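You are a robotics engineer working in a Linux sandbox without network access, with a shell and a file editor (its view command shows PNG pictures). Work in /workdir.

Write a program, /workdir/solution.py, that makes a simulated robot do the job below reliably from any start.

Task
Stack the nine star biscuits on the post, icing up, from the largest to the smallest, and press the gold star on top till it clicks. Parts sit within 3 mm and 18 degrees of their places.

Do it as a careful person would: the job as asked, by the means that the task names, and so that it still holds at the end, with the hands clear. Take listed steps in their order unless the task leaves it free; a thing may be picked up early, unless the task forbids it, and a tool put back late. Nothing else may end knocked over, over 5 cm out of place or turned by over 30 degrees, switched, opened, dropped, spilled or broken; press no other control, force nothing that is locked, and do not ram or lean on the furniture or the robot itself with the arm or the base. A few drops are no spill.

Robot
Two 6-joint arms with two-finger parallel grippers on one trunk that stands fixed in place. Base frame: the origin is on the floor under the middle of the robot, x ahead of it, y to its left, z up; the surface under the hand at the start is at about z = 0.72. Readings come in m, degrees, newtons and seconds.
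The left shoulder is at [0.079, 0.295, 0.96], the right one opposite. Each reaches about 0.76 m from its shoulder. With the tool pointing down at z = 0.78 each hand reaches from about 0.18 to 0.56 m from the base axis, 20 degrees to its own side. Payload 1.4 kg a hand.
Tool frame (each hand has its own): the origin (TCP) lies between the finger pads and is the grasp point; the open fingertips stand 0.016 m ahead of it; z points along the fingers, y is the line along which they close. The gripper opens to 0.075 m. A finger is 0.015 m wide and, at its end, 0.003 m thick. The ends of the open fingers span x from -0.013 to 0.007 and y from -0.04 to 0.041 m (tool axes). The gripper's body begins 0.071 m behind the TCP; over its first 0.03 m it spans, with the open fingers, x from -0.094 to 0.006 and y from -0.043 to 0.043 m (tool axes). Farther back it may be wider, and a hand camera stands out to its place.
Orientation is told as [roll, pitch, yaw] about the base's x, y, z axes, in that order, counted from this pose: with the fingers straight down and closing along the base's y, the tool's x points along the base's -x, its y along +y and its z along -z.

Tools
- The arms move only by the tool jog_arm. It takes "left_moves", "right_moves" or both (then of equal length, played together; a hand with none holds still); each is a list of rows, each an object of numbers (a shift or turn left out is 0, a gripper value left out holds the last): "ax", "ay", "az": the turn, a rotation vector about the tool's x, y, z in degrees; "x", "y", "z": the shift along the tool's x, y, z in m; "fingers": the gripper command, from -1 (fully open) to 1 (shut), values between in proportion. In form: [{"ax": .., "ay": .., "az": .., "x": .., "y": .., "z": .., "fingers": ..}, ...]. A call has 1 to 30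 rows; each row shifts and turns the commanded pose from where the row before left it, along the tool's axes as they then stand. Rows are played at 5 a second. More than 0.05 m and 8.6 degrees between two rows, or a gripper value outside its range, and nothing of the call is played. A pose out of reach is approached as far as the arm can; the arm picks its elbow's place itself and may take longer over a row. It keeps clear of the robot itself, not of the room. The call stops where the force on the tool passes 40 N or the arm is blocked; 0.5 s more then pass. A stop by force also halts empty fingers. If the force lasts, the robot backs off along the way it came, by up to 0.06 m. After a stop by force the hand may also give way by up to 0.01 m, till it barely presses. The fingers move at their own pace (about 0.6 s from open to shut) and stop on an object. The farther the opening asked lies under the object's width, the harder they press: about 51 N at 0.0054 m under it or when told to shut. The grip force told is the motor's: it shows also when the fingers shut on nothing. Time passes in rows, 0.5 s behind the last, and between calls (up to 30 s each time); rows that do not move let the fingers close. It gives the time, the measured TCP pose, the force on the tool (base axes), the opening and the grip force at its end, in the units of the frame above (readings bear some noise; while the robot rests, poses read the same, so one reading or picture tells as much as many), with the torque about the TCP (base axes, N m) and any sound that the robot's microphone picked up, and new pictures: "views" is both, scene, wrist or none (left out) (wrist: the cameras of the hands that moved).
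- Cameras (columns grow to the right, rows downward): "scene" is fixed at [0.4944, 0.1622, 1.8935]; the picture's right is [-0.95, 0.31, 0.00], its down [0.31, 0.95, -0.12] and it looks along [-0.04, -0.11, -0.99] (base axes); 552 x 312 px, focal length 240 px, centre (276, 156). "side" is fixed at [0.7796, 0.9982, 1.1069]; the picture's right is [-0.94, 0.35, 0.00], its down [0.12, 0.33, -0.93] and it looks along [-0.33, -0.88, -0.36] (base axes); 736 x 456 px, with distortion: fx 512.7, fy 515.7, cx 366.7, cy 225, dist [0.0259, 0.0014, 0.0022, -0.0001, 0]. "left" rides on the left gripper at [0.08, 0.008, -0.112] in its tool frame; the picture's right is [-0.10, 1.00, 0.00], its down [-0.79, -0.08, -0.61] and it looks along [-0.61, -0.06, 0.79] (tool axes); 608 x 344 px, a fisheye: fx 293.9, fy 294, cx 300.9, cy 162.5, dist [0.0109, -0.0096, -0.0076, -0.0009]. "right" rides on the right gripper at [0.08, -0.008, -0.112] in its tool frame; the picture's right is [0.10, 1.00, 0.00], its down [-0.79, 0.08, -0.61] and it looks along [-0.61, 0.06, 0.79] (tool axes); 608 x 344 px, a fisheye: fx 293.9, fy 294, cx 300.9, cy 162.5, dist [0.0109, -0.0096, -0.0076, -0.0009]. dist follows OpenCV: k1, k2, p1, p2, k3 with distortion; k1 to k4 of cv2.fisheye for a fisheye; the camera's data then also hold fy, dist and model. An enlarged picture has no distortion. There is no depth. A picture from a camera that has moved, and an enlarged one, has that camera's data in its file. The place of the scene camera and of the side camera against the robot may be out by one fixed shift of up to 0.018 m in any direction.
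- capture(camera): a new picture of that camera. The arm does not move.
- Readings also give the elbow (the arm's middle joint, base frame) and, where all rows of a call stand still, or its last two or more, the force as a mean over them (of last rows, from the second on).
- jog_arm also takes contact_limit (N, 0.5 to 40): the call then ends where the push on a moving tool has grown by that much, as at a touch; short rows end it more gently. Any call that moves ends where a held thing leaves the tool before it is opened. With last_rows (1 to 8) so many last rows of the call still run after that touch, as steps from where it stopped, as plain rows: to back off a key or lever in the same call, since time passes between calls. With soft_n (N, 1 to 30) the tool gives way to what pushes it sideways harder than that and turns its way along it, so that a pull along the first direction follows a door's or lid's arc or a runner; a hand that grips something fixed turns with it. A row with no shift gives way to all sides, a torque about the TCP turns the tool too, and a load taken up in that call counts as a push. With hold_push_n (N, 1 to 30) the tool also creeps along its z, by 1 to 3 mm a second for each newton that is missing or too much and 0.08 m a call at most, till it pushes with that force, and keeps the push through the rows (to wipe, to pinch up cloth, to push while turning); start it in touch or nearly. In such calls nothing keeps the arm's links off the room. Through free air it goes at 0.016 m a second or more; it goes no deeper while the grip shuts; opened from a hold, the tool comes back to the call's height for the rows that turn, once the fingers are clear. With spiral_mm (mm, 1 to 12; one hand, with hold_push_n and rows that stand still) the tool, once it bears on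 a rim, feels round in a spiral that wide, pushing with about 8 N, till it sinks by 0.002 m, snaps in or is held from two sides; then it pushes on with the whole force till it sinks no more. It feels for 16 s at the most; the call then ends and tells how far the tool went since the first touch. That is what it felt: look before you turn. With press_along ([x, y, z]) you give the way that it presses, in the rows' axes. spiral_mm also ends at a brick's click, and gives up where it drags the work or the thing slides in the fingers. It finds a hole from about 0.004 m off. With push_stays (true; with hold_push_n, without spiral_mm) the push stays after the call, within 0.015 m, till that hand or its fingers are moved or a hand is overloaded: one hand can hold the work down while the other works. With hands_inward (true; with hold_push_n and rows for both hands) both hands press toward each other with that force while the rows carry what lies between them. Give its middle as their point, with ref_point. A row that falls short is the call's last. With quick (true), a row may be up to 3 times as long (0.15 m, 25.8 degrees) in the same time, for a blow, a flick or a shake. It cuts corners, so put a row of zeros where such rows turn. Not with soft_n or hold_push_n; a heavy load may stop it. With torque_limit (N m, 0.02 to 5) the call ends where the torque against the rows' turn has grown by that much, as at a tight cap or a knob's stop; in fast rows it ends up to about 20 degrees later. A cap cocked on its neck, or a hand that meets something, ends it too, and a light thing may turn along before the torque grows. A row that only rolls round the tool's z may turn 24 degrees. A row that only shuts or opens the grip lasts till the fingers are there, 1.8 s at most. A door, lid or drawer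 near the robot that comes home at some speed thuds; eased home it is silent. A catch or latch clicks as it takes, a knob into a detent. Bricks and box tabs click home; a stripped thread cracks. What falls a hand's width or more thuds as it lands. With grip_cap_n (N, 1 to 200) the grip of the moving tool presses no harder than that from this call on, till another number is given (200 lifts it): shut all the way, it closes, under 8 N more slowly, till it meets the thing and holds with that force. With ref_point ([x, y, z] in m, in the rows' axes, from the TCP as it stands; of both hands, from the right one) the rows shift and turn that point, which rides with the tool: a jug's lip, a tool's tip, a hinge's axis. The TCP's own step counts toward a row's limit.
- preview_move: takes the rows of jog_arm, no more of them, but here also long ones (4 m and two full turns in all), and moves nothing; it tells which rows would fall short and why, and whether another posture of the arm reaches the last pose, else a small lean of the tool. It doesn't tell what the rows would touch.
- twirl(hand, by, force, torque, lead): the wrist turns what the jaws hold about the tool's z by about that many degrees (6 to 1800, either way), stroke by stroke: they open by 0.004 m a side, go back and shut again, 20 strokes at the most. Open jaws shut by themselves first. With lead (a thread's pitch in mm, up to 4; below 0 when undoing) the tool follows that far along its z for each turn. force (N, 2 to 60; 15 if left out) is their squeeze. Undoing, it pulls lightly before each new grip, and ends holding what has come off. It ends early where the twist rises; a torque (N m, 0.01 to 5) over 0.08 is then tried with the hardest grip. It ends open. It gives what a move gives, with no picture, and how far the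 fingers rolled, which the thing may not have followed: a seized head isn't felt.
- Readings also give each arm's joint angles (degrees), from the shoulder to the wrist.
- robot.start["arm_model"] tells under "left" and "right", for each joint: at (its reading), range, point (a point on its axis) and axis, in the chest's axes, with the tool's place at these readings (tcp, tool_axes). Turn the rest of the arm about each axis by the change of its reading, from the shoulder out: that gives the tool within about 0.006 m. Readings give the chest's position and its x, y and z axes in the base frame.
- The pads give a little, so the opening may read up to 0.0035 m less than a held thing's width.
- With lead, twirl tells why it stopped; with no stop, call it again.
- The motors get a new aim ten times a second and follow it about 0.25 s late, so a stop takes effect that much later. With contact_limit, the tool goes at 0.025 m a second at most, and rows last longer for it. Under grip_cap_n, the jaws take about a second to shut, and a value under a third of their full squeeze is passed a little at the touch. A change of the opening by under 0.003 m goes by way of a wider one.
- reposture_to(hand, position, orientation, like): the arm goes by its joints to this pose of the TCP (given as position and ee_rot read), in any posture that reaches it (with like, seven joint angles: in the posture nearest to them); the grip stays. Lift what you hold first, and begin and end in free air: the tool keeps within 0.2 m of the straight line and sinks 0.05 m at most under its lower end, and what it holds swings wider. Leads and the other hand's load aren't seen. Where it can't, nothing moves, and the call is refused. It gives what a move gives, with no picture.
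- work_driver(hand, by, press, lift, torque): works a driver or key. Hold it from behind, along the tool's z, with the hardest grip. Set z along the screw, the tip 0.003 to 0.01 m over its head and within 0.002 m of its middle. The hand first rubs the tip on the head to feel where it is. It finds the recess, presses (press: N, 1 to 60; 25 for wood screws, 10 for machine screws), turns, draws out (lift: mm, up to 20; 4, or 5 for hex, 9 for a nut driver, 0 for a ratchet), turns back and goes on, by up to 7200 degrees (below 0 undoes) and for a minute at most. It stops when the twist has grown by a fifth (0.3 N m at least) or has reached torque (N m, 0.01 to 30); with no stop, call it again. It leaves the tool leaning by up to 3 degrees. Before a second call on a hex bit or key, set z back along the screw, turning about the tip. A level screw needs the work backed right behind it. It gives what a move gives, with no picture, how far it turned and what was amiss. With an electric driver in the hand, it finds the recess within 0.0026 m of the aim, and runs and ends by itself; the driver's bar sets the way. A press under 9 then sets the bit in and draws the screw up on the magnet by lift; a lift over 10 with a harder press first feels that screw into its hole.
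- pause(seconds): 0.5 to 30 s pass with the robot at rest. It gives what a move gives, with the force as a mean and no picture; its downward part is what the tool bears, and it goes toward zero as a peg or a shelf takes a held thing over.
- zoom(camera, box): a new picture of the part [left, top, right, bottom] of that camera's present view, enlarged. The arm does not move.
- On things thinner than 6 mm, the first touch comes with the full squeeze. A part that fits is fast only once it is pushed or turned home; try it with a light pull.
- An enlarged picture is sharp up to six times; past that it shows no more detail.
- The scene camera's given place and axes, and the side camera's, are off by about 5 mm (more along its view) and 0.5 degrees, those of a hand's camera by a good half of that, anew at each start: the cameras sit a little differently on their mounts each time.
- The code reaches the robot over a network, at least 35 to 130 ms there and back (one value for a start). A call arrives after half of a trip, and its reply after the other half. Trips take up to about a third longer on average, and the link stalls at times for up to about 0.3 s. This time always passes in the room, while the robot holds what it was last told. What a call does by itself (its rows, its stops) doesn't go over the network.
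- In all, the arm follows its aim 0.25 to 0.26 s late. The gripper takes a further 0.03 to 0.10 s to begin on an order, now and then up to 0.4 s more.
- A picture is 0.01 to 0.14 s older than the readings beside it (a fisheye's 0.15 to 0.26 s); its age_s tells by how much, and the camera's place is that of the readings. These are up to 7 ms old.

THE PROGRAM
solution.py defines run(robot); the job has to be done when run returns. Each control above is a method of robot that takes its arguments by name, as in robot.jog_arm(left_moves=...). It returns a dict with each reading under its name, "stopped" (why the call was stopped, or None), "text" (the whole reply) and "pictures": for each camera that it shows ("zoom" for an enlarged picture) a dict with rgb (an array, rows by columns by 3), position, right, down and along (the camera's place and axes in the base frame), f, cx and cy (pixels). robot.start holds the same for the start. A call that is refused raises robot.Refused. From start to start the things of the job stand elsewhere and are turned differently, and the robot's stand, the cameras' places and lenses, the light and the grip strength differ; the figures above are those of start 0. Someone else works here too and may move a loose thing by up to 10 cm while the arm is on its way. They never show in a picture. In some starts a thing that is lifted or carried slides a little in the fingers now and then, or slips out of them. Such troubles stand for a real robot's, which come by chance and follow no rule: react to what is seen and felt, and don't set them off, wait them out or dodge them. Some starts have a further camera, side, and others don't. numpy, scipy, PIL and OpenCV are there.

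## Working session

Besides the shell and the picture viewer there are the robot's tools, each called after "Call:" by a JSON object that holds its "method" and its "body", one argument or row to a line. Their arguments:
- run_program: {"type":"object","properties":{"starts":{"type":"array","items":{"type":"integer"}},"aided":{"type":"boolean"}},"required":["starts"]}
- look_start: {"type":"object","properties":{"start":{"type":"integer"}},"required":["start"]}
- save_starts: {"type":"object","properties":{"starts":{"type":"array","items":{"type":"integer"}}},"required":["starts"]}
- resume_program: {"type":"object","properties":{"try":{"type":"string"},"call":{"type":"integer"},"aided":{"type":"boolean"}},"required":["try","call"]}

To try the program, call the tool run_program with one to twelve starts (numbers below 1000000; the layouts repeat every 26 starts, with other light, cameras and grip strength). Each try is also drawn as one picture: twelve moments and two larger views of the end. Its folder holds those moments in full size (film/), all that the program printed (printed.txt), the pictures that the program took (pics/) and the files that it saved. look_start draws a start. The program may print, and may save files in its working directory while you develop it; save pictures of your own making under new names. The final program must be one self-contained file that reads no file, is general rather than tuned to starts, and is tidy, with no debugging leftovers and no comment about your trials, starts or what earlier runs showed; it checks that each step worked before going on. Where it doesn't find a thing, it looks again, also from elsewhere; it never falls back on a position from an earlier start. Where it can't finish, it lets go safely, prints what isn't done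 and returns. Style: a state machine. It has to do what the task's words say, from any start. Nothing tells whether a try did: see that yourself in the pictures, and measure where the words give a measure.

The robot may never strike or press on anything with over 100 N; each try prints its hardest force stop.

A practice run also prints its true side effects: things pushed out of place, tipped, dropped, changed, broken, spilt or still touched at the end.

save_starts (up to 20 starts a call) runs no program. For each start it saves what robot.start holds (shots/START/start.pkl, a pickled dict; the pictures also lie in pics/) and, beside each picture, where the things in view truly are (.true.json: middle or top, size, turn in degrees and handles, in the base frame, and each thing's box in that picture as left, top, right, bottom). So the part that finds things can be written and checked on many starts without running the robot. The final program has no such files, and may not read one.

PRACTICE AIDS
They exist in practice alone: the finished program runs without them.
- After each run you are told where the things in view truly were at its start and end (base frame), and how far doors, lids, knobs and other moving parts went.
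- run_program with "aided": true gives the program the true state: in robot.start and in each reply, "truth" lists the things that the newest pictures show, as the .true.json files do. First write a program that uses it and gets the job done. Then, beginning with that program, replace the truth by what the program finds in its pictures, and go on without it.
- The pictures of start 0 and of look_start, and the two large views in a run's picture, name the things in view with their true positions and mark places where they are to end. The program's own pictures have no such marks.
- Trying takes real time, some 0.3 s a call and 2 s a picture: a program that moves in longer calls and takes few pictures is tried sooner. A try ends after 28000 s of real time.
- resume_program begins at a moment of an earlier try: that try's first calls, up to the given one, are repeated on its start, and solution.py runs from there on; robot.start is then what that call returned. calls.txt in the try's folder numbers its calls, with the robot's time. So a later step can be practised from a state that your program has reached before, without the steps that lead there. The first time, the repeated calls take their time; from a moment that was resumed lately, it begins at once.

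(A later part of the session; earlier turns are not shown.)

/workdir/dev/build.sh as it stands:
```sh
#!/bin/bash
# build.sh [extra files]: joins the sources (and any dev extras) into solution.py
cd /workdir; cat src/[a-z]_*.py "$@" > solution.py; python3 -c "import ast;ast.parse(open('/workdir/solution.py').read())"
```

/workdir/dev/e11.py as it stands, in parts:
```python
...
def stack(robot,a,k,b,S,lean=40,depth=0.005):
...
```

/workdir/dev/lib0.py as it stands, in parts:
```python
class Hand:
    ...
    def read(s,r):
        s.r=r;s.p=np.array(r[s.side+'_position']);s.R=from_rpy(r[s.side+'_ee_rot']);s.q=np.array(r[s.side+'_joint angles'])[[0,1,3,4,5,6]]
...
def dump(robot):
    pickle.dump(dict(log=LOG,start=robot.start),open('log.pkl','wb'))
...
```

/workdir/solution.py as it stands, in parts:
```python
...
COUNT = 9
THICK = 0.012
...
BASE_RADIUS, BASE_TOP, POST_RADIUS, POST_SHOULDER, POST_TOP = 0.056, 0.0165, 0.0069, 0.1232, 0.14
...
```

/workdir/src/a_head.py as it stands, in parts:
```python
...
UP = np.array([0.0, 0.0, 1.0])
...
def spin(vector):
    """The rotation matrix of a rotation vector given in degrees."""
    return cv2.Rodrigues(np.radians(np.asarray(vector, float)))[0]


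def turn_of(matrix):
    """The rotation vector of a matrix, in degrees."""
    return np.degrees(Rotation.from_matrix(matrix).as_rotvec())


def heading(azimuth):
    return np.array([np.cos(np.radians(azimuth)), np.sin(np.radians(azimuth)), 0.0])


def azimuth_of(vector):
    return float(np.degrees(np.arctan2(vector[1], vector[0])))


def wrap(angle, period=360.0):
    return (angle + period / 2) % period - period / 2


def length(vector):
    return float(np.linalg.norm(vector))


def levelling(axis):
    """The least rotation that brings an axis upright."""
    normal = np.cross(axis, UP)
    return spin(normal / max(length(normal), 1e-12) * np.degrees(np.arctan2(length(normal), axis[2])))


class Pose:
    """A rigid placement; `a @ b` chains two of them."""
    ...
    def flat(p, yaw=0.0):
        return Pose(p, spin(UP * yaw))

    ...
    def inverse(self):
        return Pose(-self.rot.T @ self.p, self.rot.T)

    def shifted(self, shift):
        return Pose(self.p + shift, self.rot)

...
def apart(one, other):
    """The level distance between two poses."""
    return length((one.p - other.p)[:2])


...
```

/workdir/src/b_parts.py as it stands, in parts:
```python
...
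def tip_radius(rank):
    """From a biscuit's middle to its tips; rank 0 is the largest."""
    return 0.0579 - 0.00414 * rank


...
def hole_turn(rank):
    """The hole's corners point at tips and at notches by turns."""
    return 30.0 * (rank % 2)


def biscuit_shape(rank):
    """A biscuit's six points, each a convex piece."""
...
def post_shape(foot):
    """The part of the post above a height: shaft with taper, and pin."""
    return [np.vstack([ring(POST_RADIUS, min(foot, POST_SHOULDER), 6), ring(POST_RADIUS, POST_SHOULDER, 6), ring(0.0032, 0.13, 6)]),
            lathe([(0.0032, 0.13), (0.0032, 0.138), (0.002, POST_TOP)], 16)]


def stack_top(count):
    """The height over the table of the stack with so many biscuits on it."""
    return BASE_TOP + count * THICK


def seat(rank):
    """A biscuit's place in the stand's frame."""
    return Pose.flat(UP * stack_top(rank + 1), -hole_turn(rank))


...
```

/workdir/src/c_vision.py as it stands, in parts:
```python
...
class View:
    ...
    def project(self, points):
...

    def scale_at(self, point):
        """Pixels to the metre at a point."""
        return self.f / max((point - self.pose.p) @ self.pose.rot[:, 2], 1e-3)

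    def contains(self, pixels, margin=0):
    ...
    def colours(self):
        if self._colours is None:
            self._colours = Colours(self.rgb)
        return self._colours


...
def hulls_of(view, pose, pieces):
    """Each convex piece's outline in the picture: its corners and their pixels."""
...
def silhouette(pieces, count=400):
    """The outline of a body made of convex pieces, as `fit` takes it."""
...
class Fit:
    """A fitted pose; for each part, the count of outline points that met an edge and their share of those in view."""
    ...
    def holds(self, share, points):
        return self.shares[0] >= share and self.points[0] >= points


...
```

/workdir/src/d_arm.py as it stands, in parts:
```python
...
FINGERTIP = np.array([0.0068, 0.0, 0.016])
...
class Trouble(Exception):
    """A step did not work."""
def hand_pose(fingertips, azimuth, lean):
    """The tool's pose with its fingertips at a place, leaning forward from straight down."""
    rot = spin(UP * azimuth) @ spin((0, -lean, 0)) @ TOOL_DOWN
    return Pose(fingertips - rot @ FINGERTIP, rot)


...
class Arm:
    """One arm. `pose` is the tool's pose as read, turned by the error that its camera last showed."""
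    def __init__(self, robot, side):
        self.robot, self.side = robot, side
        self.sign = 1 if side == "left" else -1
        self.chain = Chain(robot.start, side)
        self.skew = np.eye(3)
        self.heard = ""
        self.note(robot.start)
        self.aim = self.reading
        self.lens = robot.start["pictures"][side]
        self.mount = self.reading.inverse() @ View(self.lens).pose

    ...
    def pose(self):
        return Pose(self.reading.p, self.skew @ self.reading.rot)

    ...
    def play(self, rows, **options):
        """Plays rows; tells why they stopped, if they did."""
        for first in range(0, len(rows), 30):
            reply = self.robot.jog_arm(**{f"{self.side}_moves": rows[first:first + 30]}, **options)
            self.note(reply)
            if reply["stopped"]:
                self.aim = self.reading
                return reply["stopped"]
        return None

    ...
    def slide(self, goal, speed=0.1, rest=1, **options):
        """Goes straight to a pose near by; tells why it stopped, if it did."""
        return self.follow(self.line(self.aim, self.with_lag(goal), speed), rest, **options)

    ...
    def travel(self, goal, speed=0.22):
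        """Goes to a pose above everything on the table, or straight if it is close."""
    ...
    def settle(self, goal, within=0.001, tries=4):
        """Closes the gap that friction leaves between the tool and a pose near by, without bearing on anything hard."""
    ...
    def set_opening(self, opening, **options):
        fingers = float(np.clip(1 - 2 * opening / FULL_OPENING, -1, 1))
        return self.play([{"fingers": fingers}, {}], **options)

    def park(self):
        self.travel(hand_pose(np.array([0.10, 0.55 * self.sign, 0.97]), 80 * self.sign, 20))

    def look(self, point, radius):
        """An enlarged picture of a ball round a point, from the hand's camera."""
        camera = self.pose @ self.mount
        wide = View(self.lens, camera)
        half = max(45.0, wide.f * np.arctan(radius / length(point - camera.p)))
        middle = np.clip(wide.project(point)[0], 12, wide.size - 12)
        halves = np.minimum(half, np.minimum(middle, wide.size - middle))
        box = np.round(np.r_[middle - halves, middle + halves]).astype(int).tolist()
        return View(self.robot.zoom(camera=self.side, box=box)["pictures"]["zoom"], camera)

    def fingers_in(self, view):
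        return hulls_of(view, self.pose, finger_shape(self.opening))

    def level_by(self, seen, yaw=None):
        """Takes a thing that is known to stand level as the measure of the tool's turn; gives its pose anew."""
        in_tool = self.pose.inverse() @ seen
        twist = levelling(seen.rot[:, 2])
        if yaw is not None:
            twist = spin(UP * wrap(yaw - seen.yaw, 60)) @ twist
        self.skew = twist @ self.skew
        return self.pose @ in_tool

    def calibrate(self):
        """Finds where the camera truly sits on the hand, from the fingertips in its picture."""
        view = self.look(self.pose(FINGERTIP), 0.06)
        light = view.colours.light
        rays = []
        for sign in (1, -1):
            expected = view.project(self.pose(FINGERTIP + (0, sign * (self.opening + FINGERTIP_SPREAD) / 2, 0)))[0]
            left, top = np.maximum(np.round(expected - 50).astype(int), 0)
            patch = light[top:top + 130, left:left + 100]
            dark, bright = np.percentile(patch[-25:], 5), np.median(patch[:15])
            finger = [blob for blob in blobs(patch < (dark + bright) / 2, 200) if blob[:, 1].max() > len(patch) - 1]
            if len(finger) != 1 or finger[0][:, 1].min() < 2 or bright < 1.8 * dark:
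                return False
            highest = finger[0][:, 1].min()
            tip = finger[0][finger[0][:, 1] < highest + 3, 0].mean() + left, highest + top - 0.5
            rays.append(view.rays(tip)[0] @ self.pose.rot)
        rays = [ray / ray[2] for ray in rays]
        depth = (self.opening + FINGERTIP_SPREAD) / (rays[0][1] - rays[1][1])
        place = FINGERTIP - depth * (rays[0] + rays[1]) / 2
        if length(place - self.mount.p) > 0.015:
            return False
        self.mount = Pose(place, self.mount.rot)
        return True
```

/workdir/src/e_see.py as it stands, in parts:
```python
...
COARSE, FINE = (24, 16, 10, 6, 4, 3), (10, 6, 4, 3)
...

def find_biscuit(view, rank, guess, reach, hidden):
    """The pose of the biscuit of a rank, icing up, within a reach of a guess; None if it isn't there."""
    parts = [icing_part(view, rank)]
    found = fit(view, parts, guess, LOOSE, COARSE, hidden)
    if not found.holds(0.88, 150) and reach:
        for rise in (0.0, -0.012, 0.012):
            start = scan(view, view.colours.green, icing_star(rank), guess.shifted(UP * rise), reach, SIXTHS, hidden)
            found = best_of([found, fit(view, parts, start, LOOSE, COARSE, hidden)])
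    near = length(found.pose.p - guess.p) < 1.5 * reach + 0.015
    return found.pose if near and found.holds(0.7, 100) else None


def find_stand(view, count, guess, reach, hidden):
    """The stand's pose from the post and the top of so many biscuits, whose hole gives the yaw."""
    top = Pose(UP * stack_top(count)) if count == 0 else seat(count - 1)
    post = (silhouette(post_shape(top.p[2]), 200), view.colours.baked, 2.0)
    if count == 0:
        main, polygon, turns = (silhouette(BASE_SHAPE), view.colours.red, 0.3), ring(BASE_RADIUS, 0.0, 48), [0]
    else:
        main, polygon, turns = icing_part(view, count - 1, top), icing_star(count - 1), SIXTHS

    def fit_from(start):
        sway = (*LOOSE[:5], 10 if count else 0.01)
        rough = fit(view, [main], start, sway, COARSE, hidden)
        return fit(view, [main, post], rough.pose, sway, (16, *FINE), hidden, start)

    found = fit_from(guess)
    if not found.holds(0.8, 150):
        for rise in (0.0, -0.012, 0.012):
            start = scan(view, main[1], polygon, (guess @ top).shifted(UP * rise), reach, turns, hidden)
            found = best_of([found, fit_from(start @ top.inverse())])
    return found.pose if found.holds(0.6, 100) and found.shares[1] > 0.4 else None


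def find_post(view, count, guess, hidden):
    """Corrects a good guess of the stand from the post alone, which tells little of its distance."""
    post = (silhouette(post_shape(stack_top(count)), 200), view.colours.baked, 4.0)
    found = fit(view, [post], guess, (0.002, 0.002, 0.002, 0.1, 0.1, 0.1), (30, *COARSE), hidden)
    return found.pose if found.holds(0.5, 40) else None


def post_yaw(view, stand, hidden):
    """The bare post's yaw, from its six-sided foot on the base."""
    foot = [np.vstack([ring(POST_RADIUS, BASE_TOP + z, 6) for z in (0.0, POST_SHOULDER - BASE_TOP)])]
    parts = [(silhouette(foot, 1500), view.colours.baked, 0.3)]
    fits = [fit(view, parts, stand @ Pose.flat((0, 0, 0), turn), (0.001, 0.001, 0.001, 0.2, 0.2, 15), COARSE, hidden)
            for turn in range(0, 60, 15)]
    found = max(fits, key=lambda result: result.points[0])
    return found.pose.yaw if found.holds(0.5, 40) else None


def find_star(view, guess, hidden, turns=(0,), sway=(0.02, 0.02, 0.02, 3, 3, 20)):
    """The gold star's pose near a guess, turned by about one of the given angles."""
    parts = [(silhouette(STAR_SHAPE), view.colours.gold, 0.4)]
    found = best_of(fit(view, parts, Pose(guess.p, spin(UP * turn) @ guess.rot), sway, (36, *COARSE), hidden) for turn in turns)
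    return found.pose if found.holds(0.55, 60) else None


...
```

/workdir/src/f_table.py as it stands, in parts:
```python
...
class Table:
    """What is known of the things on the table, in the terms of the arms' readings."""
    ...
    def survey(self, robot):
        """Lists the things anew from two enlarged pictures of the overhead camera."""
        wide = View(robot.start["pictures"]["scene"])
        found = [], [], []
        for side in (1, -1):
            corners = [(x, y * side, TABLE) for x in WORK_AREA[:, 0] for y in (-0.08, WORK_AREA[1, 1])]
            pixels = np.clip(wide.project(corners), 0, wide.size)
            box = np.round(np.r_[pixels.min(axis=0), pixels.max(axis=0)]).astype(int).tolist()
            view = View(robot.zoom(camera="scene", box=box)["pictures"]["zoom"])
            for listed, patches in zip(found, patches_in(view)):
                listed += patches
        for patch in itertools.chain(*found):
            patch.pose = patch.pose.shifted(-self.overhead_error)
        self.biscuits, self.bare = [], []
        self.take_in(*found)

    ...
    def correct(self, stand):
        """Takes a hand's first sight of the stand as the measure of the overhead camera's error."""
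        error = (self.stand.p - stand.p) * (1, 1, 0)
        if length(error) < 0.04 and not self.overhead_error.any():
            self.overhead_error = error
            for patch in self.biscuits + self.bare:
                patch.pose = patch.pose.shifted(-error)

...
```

View /workdir/dev/m.png

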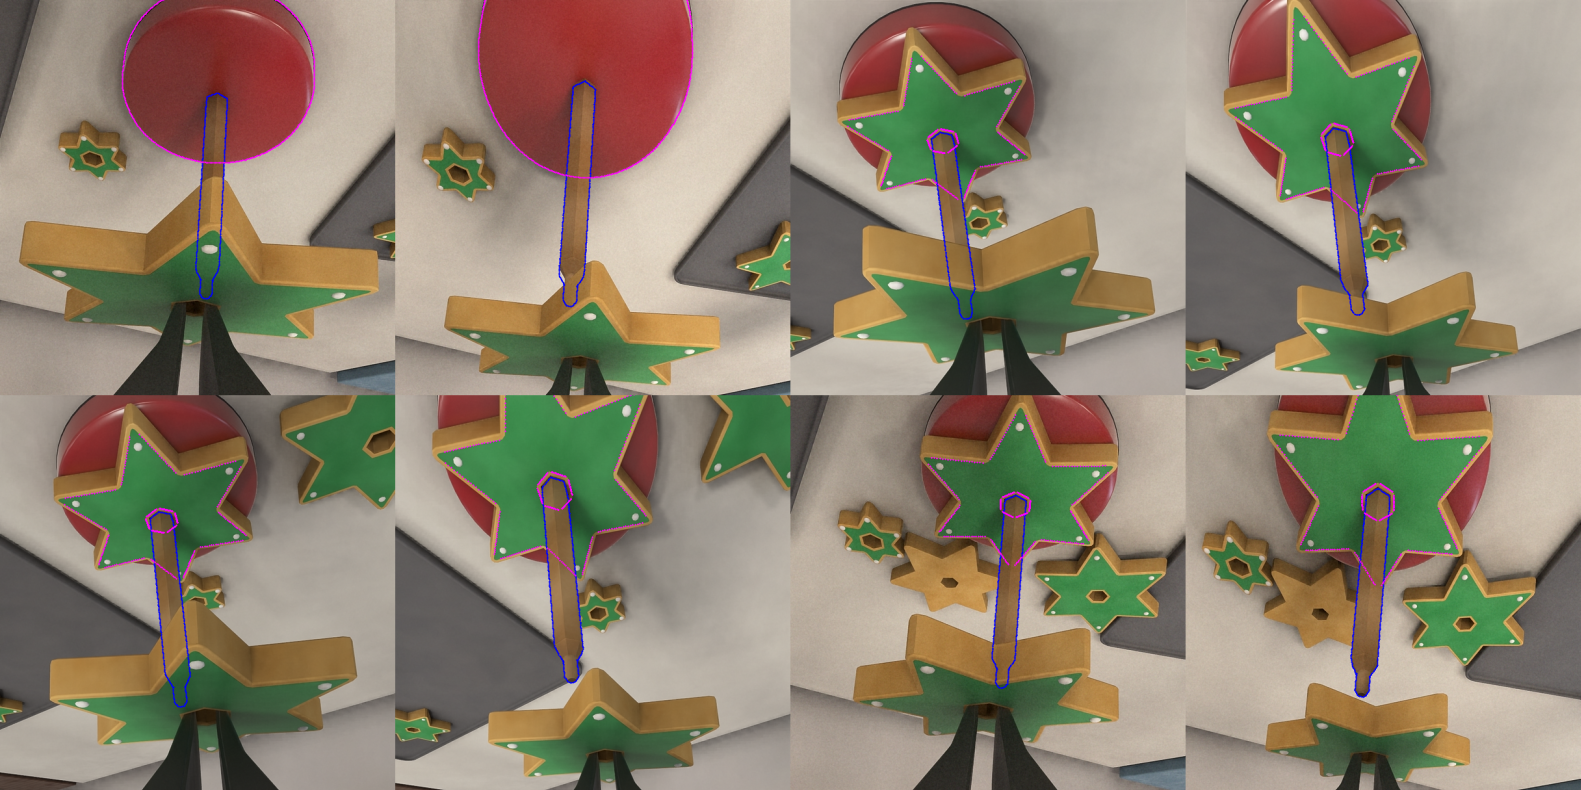

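```bash
cd /workdir; python3 - <<'E'
p='src/d_arm.py';s=open(p).read()
s=s.replace('''        half = max(45.0, wide.f * np.arctan(radius / length(point - camera.p)))
        middle = np.clip(wide.project(point)[0], 12, wide.size - 12)
        halves = np.minimum(half, np.minimum(middle, wide.size - middle))
        box = np.round(np.r_[middle - halves, middle + halves]).astype(int).tolist()
''','''        box = wide.square(wide.project(point)[0], max(45.0, wide.f * np.arctan(radius / length(point - camera.p))))
''')
s=s.replace('''    def level_by(self, seen, yaw=None):''','''    def level_by(self, seen):''').replace('''        twist = levelling(seen.rot[:, 2])
        if yaw is not None:
            twist = spin(UP * wrap(yaw - seen.yaw, 60)) @ twist
        self.skew = twist @ self.skew
''','''        self.skew = levelling(seen.rot[:, 2]) @ self.skew
''')
s=s.replace('''        self.heard = ""
''','''        self.heard, self.parked = "", False
''',1).replace('''        for first in range(0, len(rows), 30):
''','''        self.parked = False
        for first in range(0, len(rows), 30):
''').replace('''        self.travel(hand_pose(np.array([0.10, 0.55 * self.sign, 0.97]), 80 * self.sign, 20))
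''','''        """Goes out of the other arm's way and out of the overhead camera's view of the table."""
        if not self.parked:
            self.travel(hand_pose(np.array([0.10, 0.55 * self.sign, 0.97]), 80 * self.sign, 20))
            self.parked = True
''')
open(p,'w').write(s)
p='src/c_vision.py';s=open(p).read()
s=s.replace('''    def scale_at(self, point):
        """Pixels to the metre at a point."""
        return self.f / max((point - self.pose.p) @ self.pose.rot[:, 2], 1e-3)
''','''    def square(self, middle, half):
        """The square box within the picture that is nearest to the one asked for."""
        half = int(min(half, self.size.min() / 2))
        middle = np.clip(np.round(middle), half, self.size - half).astype(int)
        return np.r_[middle - half, middle + half].tolist()
''')
open(p,'w').write(s)
p='src/f_table.py';s=open(p).read()
s=s.replace('''            box = np.round(np.r_[pixels.min(axis=0), pixels.max(axis=0)]).astype(int).tolist()
''','''            box = wide.square((pixels.min(axis=0) + pixels.max(axis=0)) / 2, np.ptp(pixels, axis=0).max() / 2)
''')
open(p,'w').write(s)
p='src/e_see.py';s=open(p).read()
a=s.index('def find_post');b=s.index('def post_yaw')
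s=s[:a]+'''def find_pin(view, count, stand, hidden):
    """Corrects a good guess of the stand from the top of the post, which tells little of its distance."""
    top = Pose(UP * POST_TOP)
    pieces = [top.inverse()(piece) for piece in post_shape(max(stack_top(count) + 0.003, 0.09))]
    parts = [(silhouette(pieces, 300), view.colours.baked, 2.0)]
    guess = stand @ top
    starts = [guess.shifted(aside * view.pose.rot[:, 0]) for aside in (0.0, -0.006, 0.006, -0.012, 0.012)]
    fits = [fit(view, parts, start, (0.001, 0.001, 0.001, 0.5, 0.5, 10), COARSE, hidden) for start in starts]
    found = max(fits, key=lambda result: result.points[0] * result.shares[0])
    return found.pose @ top.inverse() if found.holds(0.55, 50) else None


'''+s[b:]
open(p,'w').write(s)
E
cat > src/g_job.py <<'E'


# ---------------------------------------------------------------- the job

HOLE_DEPTH = 0.005
HOLE_SPREAD = 0.0105
SETBACKS = 14


def in_hole(biscuit, azimuth, lean, rise=0.0):
    """The hand with its shut fingertips in a biscuit's hole, or so far above that."""
    twice = np.radians(2 * lean)
    inward = HOLE_DEPTH * (np.cos(twice) * heading(azimuth) + np.sin(twice) * UP)
    return hand_pose(biscuit.p - inward + UP * rise, azimuth, lean)


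def before(pose, azimuth, back=0.02, rise=0.05):
    """Where the hand stops to look before it goes on to a pose."""
    return pose.shifted(UP * rise - back * heading(azimuth))


class Job:
    """The state machine: each state does one step, checks it and gives the next state."""

    def __init__(self, robot):
        self.robot, self.table = robot, Table()
        self.arms = [Arm(robot, side) for side in ("left", "right")]
        self.arm, self.part, self.held = self.arms[0], None, None
        self.azimuth, self.lean = 0.0, 0.0

    def run(self):
        state, setbacks = self.prepare, 0
        while state:
            try:
                state = state()
            except (Trouble, self.robot.Refused) as trouble:
                setbacks += 1
                print(f"{state.__name__}: {trouble}")
                state = self.survey if setbacks < SETBACKS else None

    def use(self, arm):
        for other in self.arms:
            if other is not arm:
                other.park()
        self.arm = arm

    # Finding one's way

    def prepare(self):
        for arm in self.arms:
            for reach, lean in ((0.5, 55), (0.42, 30), (0.56, 62)):
                arm.travel(hand_pose(np.array([reach, 0.3 * arm.sign, 0.95]), 0, lean))
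                if arm.calibrate():
                    break
            arm.park()
        return self.survey

    def survey(self):
        self.use(None)
        self.table.survey(self.robot)
        if self.table.stand is None:
            raise Trouble("the stand is not in sight")
        return self.inspect

    def lookout(self, azimuth, lean):
        """The hand's pose from which its camera sees the top of the stack and the post."""
        camera = (hand_pose(np.zeros(3), 0, lean) @ self.arm.mount).p
        height = POST_TOP + 0.04
        radius = tip_radius(max(self.table.count - 1, 0))
        away = (height + camera[2] - stack_top(self.table.count)) * np.tan(np.radians(lean + 7)) + 0.8 * radius
        back = np.clip(away + camera[0], 0.04, 0.16)
        return hand_pose(self.table.stand.p + UP * height - back * heading(azimuth), azimuth, lean)

    def look_at_stand(self):
        return self.arm.look(self.table.stand(UP * 0.1), 0.15)

    def inspect(self):
        """Looks at the stand from near by."""
        table = self.table
        self.use(min(self.arms, key=lambda arm: length(table.stand.p - arm.chain.shoulder)))
        arm = self.arm
        arm.travel(self.lookout(azimuth_of(table.stand.p - arm.chain.shoulder), 30))
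        view = self.look_at_stand()
        stand = find_stand(view, table.count, table.stand, 0.05, arm.fingers_in(view))
        if stand is None:
            raise Trouble("the stand is not where it was seen")
        stand = arm.level_by(stand)
        table.correct(stand)
        table.stand = stand
        if table.count == 0:
            view = arm.look(stand(UP * 0.03), 0.03)
            yaw = post_yaw(view, stand, arm.fingers_in(view))
            if yaw is not None:
                table.stand = Pose.flat(stand.p, yaw)
        return self.choose

    # The biscuits

    def corner_toward(self, arm, lean):
        """The cost and the azimuth of the best corner of the post for an arm to come along."""
        stand = self.table.stand
        nearest = stand.yaw + 60 * np.floor((azimuth_of(stand.p - arm.chain.shoulder) - stand.yaw) / 60)
        return min((self.table.cost(arm, [hand_pose(stand(UP * (POST_TOP + z)), azimuth, lean) for z in (0.06, 0.02)]), azimuth)
                   for azimuth in (nearest, nearest + 60))

    def plan_hole_grip(self, arms):
        """The cheapest way to take the biscuit by its hole: cost, arm, azimuth and lean."""
        biscuit, best = self.part.pose, (np.inf, None, 0.0, 0.0)
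        corner = biscuit.yaw + hole_turn(self.table.count)
        for arm, lean in itertools.product(arms, (42, 36, 48, 30, 52)):
            fixed = self.corner_toward(arm, lean)[0] + ((lean - 41) / 10) ** 2 + 0.3 * (arm is not self.arm)
            outward = azimuth_of(biscuit.p - arm.chain.shoulder)
            for askew, sixth in itertools.product((0, -10, 10, -20, 20), (0, -1, 1)):
                azimuth = outward + wrap(corner - outward, 60) + 60 * sixth + askew
                cost = fixed + (askew / 14) ** 2
                if cost < best[0]:
                    grip = in_hole(biscuit, azimuth, lean)
                    cost += self.table.cost(arm, [grip, before(grip, azimuth)], self.part)
                    best = min(best, (cost, arm, azimuth, lean), key=lambda plan: plan[0])
        return best

    def choose(self):
        if self.table.count == COUNT:
            return None
        self.part = self.table.biscuit(self.table.count)
        if self.part is None:
            raise Trouble(f"biscuit {self.table.count + 1} is not in sight")
        _, arm, self.azimuth, self.lean = self.plan_hole_grip(self.arms)
        if arm is None:
            raise Trouble(f"biscuit {self.table.count + 1} is out of reach")
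        self.use(arm)
        return self.approach

    def see_biscuit(self, reach):
        rank = self.table.count
        view = self.arm.look(self.part.pose.p, tip_radius(rank) + reach + 0.005)
        seen = find_biscuit(view, rank, self.part.pose, reach, self.arm.fingers_in(view))
        if seen is None:
            raise Trouble(f"biscuit {rank + 1} is not where it was seen")
        self.part.pose = self.arm.level_by(seen)

    def approach(self):
        arm, expected = self.arm, self.part.pose
        arm.travel(before(in_hole(expected, self.azimuth, self.lean), self.azimuth))
        if arm.opening > 0.001:
            arm.set_opening(0.0)
        self.see_biscuit(0.04)
        cost, _, azimuth, lean = self.plan_hole_grip([arm])
        if cost == np.inf or abs(azimuth - self.azimuth) > 25 or apart(expected, self.part.pose) > 0.03:
            return self.choose
        self.azimuth, self.lean = azimuth, lean
        return self.pick

    def pick(self):
        """Puts the shut fingertips in the hole and spreads them, which spares the brittle points."""
        arm, rank = self.arm, self.table.count
        hover = in_hole(self.part.pose, self.azimuth, self.lean, 0.016 + max(0, self.lean - 44) * 0.0015)
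        arm.slide(hover)
        arm.settle(hover, 0.002, 2)
        self.see_biscuit(0.01)
        grip = in_hole(self.part.pose, self.azimuth, self.lean)
        arm.slide(grip, 0.03)
        arm.settle(grip, 0.0008)
        arm.set_opening(HOLE_SPREAD)
        if not self.spread_in_hole():
            arm.set_opening(0.0)
            arm.slide(arm.pose.shifted(UP * 0.03))
            raise Trouble("the fingertips missed the hole")
        turn = wrap(self.azimuth - self.part.pose.yaw - hole_turn(rank), 60)
        self.held = grip.inverse() @ Pose.flat(self.part.pose.p - UP * 0.001, self.part.pose.yaw + turn)
        arm.slide(arm.pose.shifted(UP * 0.025), 0.06, 0)
        return self.carry

    def spread_in_hole(self):
        return 0.004 < self.arm.opening < HOLE_SPREAD - 0.0018

    def hand_for(self, shift):
        """The hand's pose that holds the biscuit level, turned to suit the post, at a shift from the stand."""
        turned = (hand_pose(np.zeros(3), self.azimuth, self.lean) @ self.held).yaw
        yaw = turned + wrap((self.table.stand @ seat(self.table.count)).yaw - turned, 60)
        return Pose.flat(self.table.stand.p + shift, yaw) @ self.held.inverse()

    def see_held(self, view):
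        """Finds how the biscuit sits on the fingers now; gives the outlines of both."""
        arm, rank = self.arm, self.table.count
        if not self.spread_in_hole():
            self.held = None
            raise Trouble(f"biscuit {rank + 1} slipped off the fingers")
        fingers = arm.fingers_in(view)
        seen = find_biscuit(view, rank, arm.pose @ self.held, 0.0, fingers)
        if seen is not None:
            self.held = arm.pose.inverse() @ seen
        return fingers + hulls_of(view, arm.pose @ self.held, biscuit_shape(rank))

    def carry(self):
        arm, table = self.arm, self.table
        self.azimuth = self.corner_toward(arm, self.lean)[1]
        arm.travel(self.lookout(self.azimuth, self.lean), 0.16)
        view = self.look_at_stand()
        stand = find_stand(view, table.count, table.stand, 0.05, self.see_held(view))
        if stand is None:
            raise Trouble("the stand is not where it was seen")
        table.stand = arm.level_by(stand)
        return self.thread

    def thread(self):
        """Lowers the hole over the pin and lets the biscuit slide down the post."""
        arm, table = self.arm, self.table
        hover = self.hand_for(UP * (POST_TOP + THICK + 0.01 + 0.6 * tip_radius(table.count)))
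        arm.slide(hover)
        arm.settle(hover, 0.002, 2)
        view = arm.look(table.stand(UP * (POST_TOP + 0.015)), 0.065)
        stand = find_pin(view, table.count, table.stand, self.see_held(view))
        if stand is None:
            raise Trouble("the pin is not under the biscuit")
        table.stand = Pose.flat(stand(UP * POST_TOP) - UP * POST_TOP, table.stand.yaw)
        for z, speed, within in ((THICK + 0.004, 0.06, 0.0012), (0.0055, 0.025, 0.0012)):
            goal = self.hand_for(UP * (POST_TOP + z))
            arm.slide(goal, speed)
            arm.settle(goal, within, 3)
        self.see_threaded()
        arm.set_opening(0.002)
        if arm.opening > 0.004:
            arm.set_opening(0.008)
        self.held = None
        return self.check

    def see_threaded(self):
        pass

    def check(self):
        """Makes sure that the biscuit lies on the stack."""
        arm, table = self.arm, self.table
        arm.travel(self.lookout(self.azimuth, self.lean))
        view = self.look_at_stand()
        stand = find_stand(view, table.count + 1, table.stand, 0.015, arm.fingers_in(view))
        stand = stand and arm.level_by(stand)
        if stand is None or abs(stand.p[2] - table.stand.p[2]) > 0.006 or abs(wrap(stand.yaw - table.stand.yaw, 60)) > 24:
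            raise Trouble(f"biscuit {table.count + 1} does not lie on the stack")
        table.stand, table.count = stand, table.count + 1
        table.biscuits.remove(self.part)
        return self.choose


def run(robot):
    Job(robot).run()
E
cat > dev/wrap.py <<'E'


# ---- development only
import pickle,functools,time as _time
np.set_printoptions(precision=1,suppress=True,linewidth=220)
LOG=[];_fit=fit;_fits=[];_T=[0.0]
def fit(*a,**k):
    r=_fit(*a,**k);_fits.append((a[1],r));return r
def _wrapfind(name):
    f=globals()[name]
    def g(view,*a,**k):
        _fits.clear();r=f(view,*a,**k)
        parts,best=max(_fits,key=lambda x:x[1].shares[0]*x[1].points[0]*len(x[0])) if _fits else ([],Fit(Pose()))
        n=len(LOG);im=view.rgb[...,::-1].copy()
        for o,*_ in parts:
            for u in view.project(best.pose(o(view,best.pose)[0])): cv2.circle(im,(int(u[0]),int(u[1])),0,(255,0,255),-1)
        cv2.putText(im,f'{n} {name} {np.round(best.shares,2).tolist()} {"ok" if r is not None else "NONE"}',(3,im.shape[0]-8),0,0.6,(0,255,255),2)
        cv2.imwrite(f'ov_{n:03d}.jpg',im)
        enc=lambda x:('P',x.p,x.rot) if isinstance(x,Pose) else x
        LOG.append(dict(name=name,png=cv2.imencode('.png',view.rgb)[1],pose=enc(view.pose),f=view.f,centre=view.centre,a=[enc(x) for x in a],k=k,r=enc(r)))
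        pickle.dump(LOG[-1],open(f'look_{n:03d}.pkl','wb'))
        guess=[x for x in a if isinstance(x,Pose)][0]
        off=Pose(UP*POST_TOP) if name in('find_stand','find_pin') else Pose()
        d=f'{((r@off).p-(guess@off).p)*1000} {turn_of(r.rot@guess.rot.T)}' if isinstance(r,Pose) else r
        print(f'   [{n}] {name[5:]} {np.round(best.shares,2).tolist()} {int(best.points[0])} {d}')
        return r
    globals()[name]=g
for _n in ('find_biscuit','find_stand','find_pin','post_yaw','find_star'): _wrapfind(_n)
_note=Arm.note
def _n2(self,reply):
    _note(self,reply);_T[0]=reply.get('t',0);self.reply=reply
    if reply.get('heard') or reply.get('stopped'): print('   !!',reply.get('heard'),reply.get('stopped'))
Arm.note=_n2
_settle=Arm.settle
def _s2(self,goal,within=0.001,tries=4):
    r=_settle(self,goal,within,tries)
    if r>max(0.0015,within*1.3): print('   settle left',(goal.p-self.reading.p)*1000)
    return r
Arm.settle=_s2
_cal=Arm.calibrate
def _c2(self):
    m=self.mount.p;r=_cal(self);print('   calibrate',self.side,r,(self.mount.p-m)*1000);return r
Arm.calibrate=_c2
def _wrapstate(name):
    f=getattr(Job,name)
    @functools.wraps(f)
    def g(self):
        if name not in('choose',): print(f'{_T[0]:.0f}s {name} k={self.table.count} {self.arm.side if self.arm else None} az={self.azimuth:.0f} lean={self.lean} open={self.arm.opening*1000 if self.arm else 0:.1f} calls={CALLS[0]}')
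        r=f(self)
        if name=='survey': print('   stand',self.table.stand.p*1000,'ranks',[round(p.rank,2) for p in self.table.biscuits],'bare',[(round(p.area*1e6),round(p.glow,2),p.pose.p[:2].round(2).tolist()) for p in self.table.bare if p.area<0.007 and p.glow>0.2])
        return r
    setattr(Job,name,g)
for _n in [n for n in 'prepare survey search inspect choose approach pull pick carry thread check free choose_star approach_star pick_star carry_star set_star press finish recover give_up put_back'.split() if hasattr(Job,n)]: _wrapstate(_n)
CALLS=[0]
class Counted:
    def __init__(s,r): s._r=r;s.start=r.start;s.Refused=r.Refused
    def __getattr__(s,n):
        f=getattr(s._r,n)
        def g(**k):
            CALLS[0]+=1;return f(**k)
        return g
def run(robot):
    Job(Counted(robot)).run();print('end',_T[0],CALLS[0])
E
cat > dev/x1.py <<'E'
def _thr(self):
    arm,table=self.arm,self.table
    view=arm.look(table.stand(UP*0.135),0.06);hid=self.see_held(view)
    post=(silhouette(post_shape(max(stack_top(table.count)+0.003,0.08)),300),view.colours.baked,3.0)
    f=_fit(view,[post],table.stand,(0.001,0.001,0.001,0.05,0.05,5),COARSE,hid)
    b=arm.pose@self.held;side=heading(self.azimuth+90)
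    print('   threaded: post lateral vs hole',round((f.pose(UP*0.13)-b.p)@side*1000,1),np.round(f.shares,2),'hole-stand',(b.p-table.stand(UP*POST_TOP))*1000,'tilt',round(b.tilt,1),'held-tip',(self.held.p-FINGERTIP)*1000)
Job.see_threaded=_thr
E
dev/build.sh dev/wrap.py dev/x1.py
```

```text
(no output)
```

Call:
{"method": "run_program", "body": {
  "starts": [18]
}}

```text
start 18: the program ran to its end; ended at 512 s after 287 calls; force stops 0; side effects: none; picture: runs/019_start18/film.png
truly, at the start (base frame, m): iced star biscuit middle [0.665, -0.163, 0.73], turned -78.0 degrees; iced star biscuit middle [0.499, 0.43, 0.73], turned -30.0 degrees; iced star biscuit middle [0.57, 0.201, 0.73], turned 92.0 degrees; iced star biscuit middle [0.583, -0.34, 0.73], turned 91.0 degrees; iced star biscuit middle [0.54, -0.498, 0.726], turned 67.0 degrees; iced star biscuit middle [0.261, 0.263, 0.726], turned 37.0 degrees; iced star biscuit middle [0.593, 0.34, 0.73], turned -63.0 degrees; iced star biscuit middle [0.584, -0.017, 0.726], turned -57.0 degrees; iced star biscuit middle [0.48, 0.214, 0.73], turned 75.0 degrees; gold star finial middle [0.308, -0.124, 0.743], turned 170.0 degrees; biscuit tree stand middle [0.47, 0.03, 0.79], turned -90.0 degrees; baking sheet middle [0.539, 0.311, 0.724], turned -89.0 degrees; baking sheet middle [0.614, -0.272, 0.724], turned -98.0 degrees
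truly, at the end (base frame, m): iced star biscuit middle [0.47, 0.03, 0.742], turned -91.0 degrees; iced star biscuit middle [0.47, 0.03, 0.754], turned -88.0 degrees; iced star biscuit middle [0.47, 0.03, 0.766], turned 87.0 degrees; iced star biscuit middle [0.47, 0.03, 0.778], turned 153.0 degrees; iced star biscuit middle [0.47, 0.03, 0.79], turned 87.0 degrees; iced star biscuit middle [0.47, 0.03, 0.802], turned -31.0 degrees; iced star biscuit middle [0.47, 0.03, 0.814], turned -91.0 degrees; iced star biscuit middle [0.47, 0.03, 0.826], turned -89.0 degrees; iced star biscuit middle [0.48, 0.214, 0.73], turned 75.0 degrees; gold star finial middle [0.308, -0.124, 0.743], turned 170.0 degrees; biscuit tree stand middle [0.47, 0.03, 0.79], turned -90.0 degrees; baking sheet middle [0.539, 0.311, 0.724], turned -89.0 degrees; baking sheet middle [0.614, -0.272, 0.724], turned -98.0 degrees
9.5  22.3 725. ] ranks [] bare [(773, 0.73, [0.29, -0.13])]
409s inspect k=8 None az=30 lean=42 open=0.0 calls=245
   [71] stand [0.83, 0.59] 300 [-0.2 -0.7  0.5] [-0.1 -0.1 -0.1]
choose: biscuit 9 is not in sight
415s survey k=8 left az=30 lean=42 open=2.1 calls=247
   stand [469.2  21.7 725.4] ranks [] bare [(773, 0.72, [0.29, -0.13]), (154, 0.35, [0.47, 0.21])]
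421s inspect k=8 None az=30 lean=42 open=0.0 calls=250
   [72] stand [0.83, 0.62] 300 [ 0.1  0.4 -0.2] [0.  0.2 0.1]
choose: biscuit 9 is not in sight
427s survey k=8 left az=30 lean=42 open=2.1 calls=252
   stand [469.5  22.1 725.3] ranks [] bare [(785, 0.72, [0.29, -0.13])]
433s inspect k=8 None az=30 lean=42 open=0.0 calls=255
   [73] stand [0.83, 0.61] 300 [ 0.   0.1 -0.3] [-0.1 -0.1 -0. ]
choose: biscuit 9 is not in sight
439s survey k=8 left az=30 lean=42 open=2.1 calls=257
   stand [469.3  22.3 724.9] ranks [] bare [(773, 0.72, [0.29, -0.13])]
445s inspect k=8 None az=30 lean=42 open=0.0 calls=260
   [74] stand [0.83, 0.59] 300 [0.1 0.2 0.4] [ 0.1  0.1 -0. ]
choose: biscuit 9 is not in sight
451s survey k=8 left az=30 lean=42 open=2.1 calls=262
   stand [469.6  22.4 725.5] ranks [] bare [(773, 0.73, [0.29, -0.13])]
457s inspect k=8 None az=30 lean=42 open=0.0 calls=265
   [75] stand [0.83, 0.59] 300 [-0.2 -0.2 -0.2] [ 0.  0. -0.]
choose: biscuit 9 is not in sight
464s survey k=8 left az=30 lean=42 open=2.1 calls=267
   stand [469.4  22.1 725.3] ranks [] bare [(773, 0.73, [0.29, -0.13])]
470s inspect k=8 None az=30 lean=42 open=0.0 calls=270
   [76] stand [0.83, 0.61] 299 [0.  0.4 0.1] [-0.   0.1  0.1]
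choose: biscuit 9 is not in sight
476s survey k=8 left az=30 lean=42 open=2.1 calls=272
   stand [469.5  22.6 725.4] ranks [] bare [(773, 0.72, [0.29, -0.13]), (253, 0.25, [0.47, 0.21])]
482s inspect k=8 None az=30 lean=42 open=0.0 calls=275
   [77] stand [0.84, 0.59] 301 [0.5 0.2 0. ] [-0.1 -0.   0.1]
choose: biscuit 9 is not in sight
488s survey k=8 left az=30 lean=42 open=2.1 calls=277
   stand [469.9  22.9 725.4] ranks [] bare [(773, 0.71, [0.29, -0.13])]
494s inspect k=8 None az=30 lean=42 open=0.0 calls=280
   [78] stand [0.83, 0.62] 299 [-0.2 -0.5 -0.1] [ 0.  -0.1 -0.2]
choose: biscuit 9 is not in sight
500s survey k=8 left az=30 lean=42 open=2.1 calls=282
   stand [469.7  22.4 725.3] ranks [] bare [(773, 0.73, [0.29, -0.13])]
506s inspect k=8 None az=30 lean=42 open=0.0 calls=285
   [79] stand [0.83, 0.6] 300 [0.3 0.6 0.1] [0.  0.  0.1]
choose: biscuit 9 is not in sight
end 511.9 287
```

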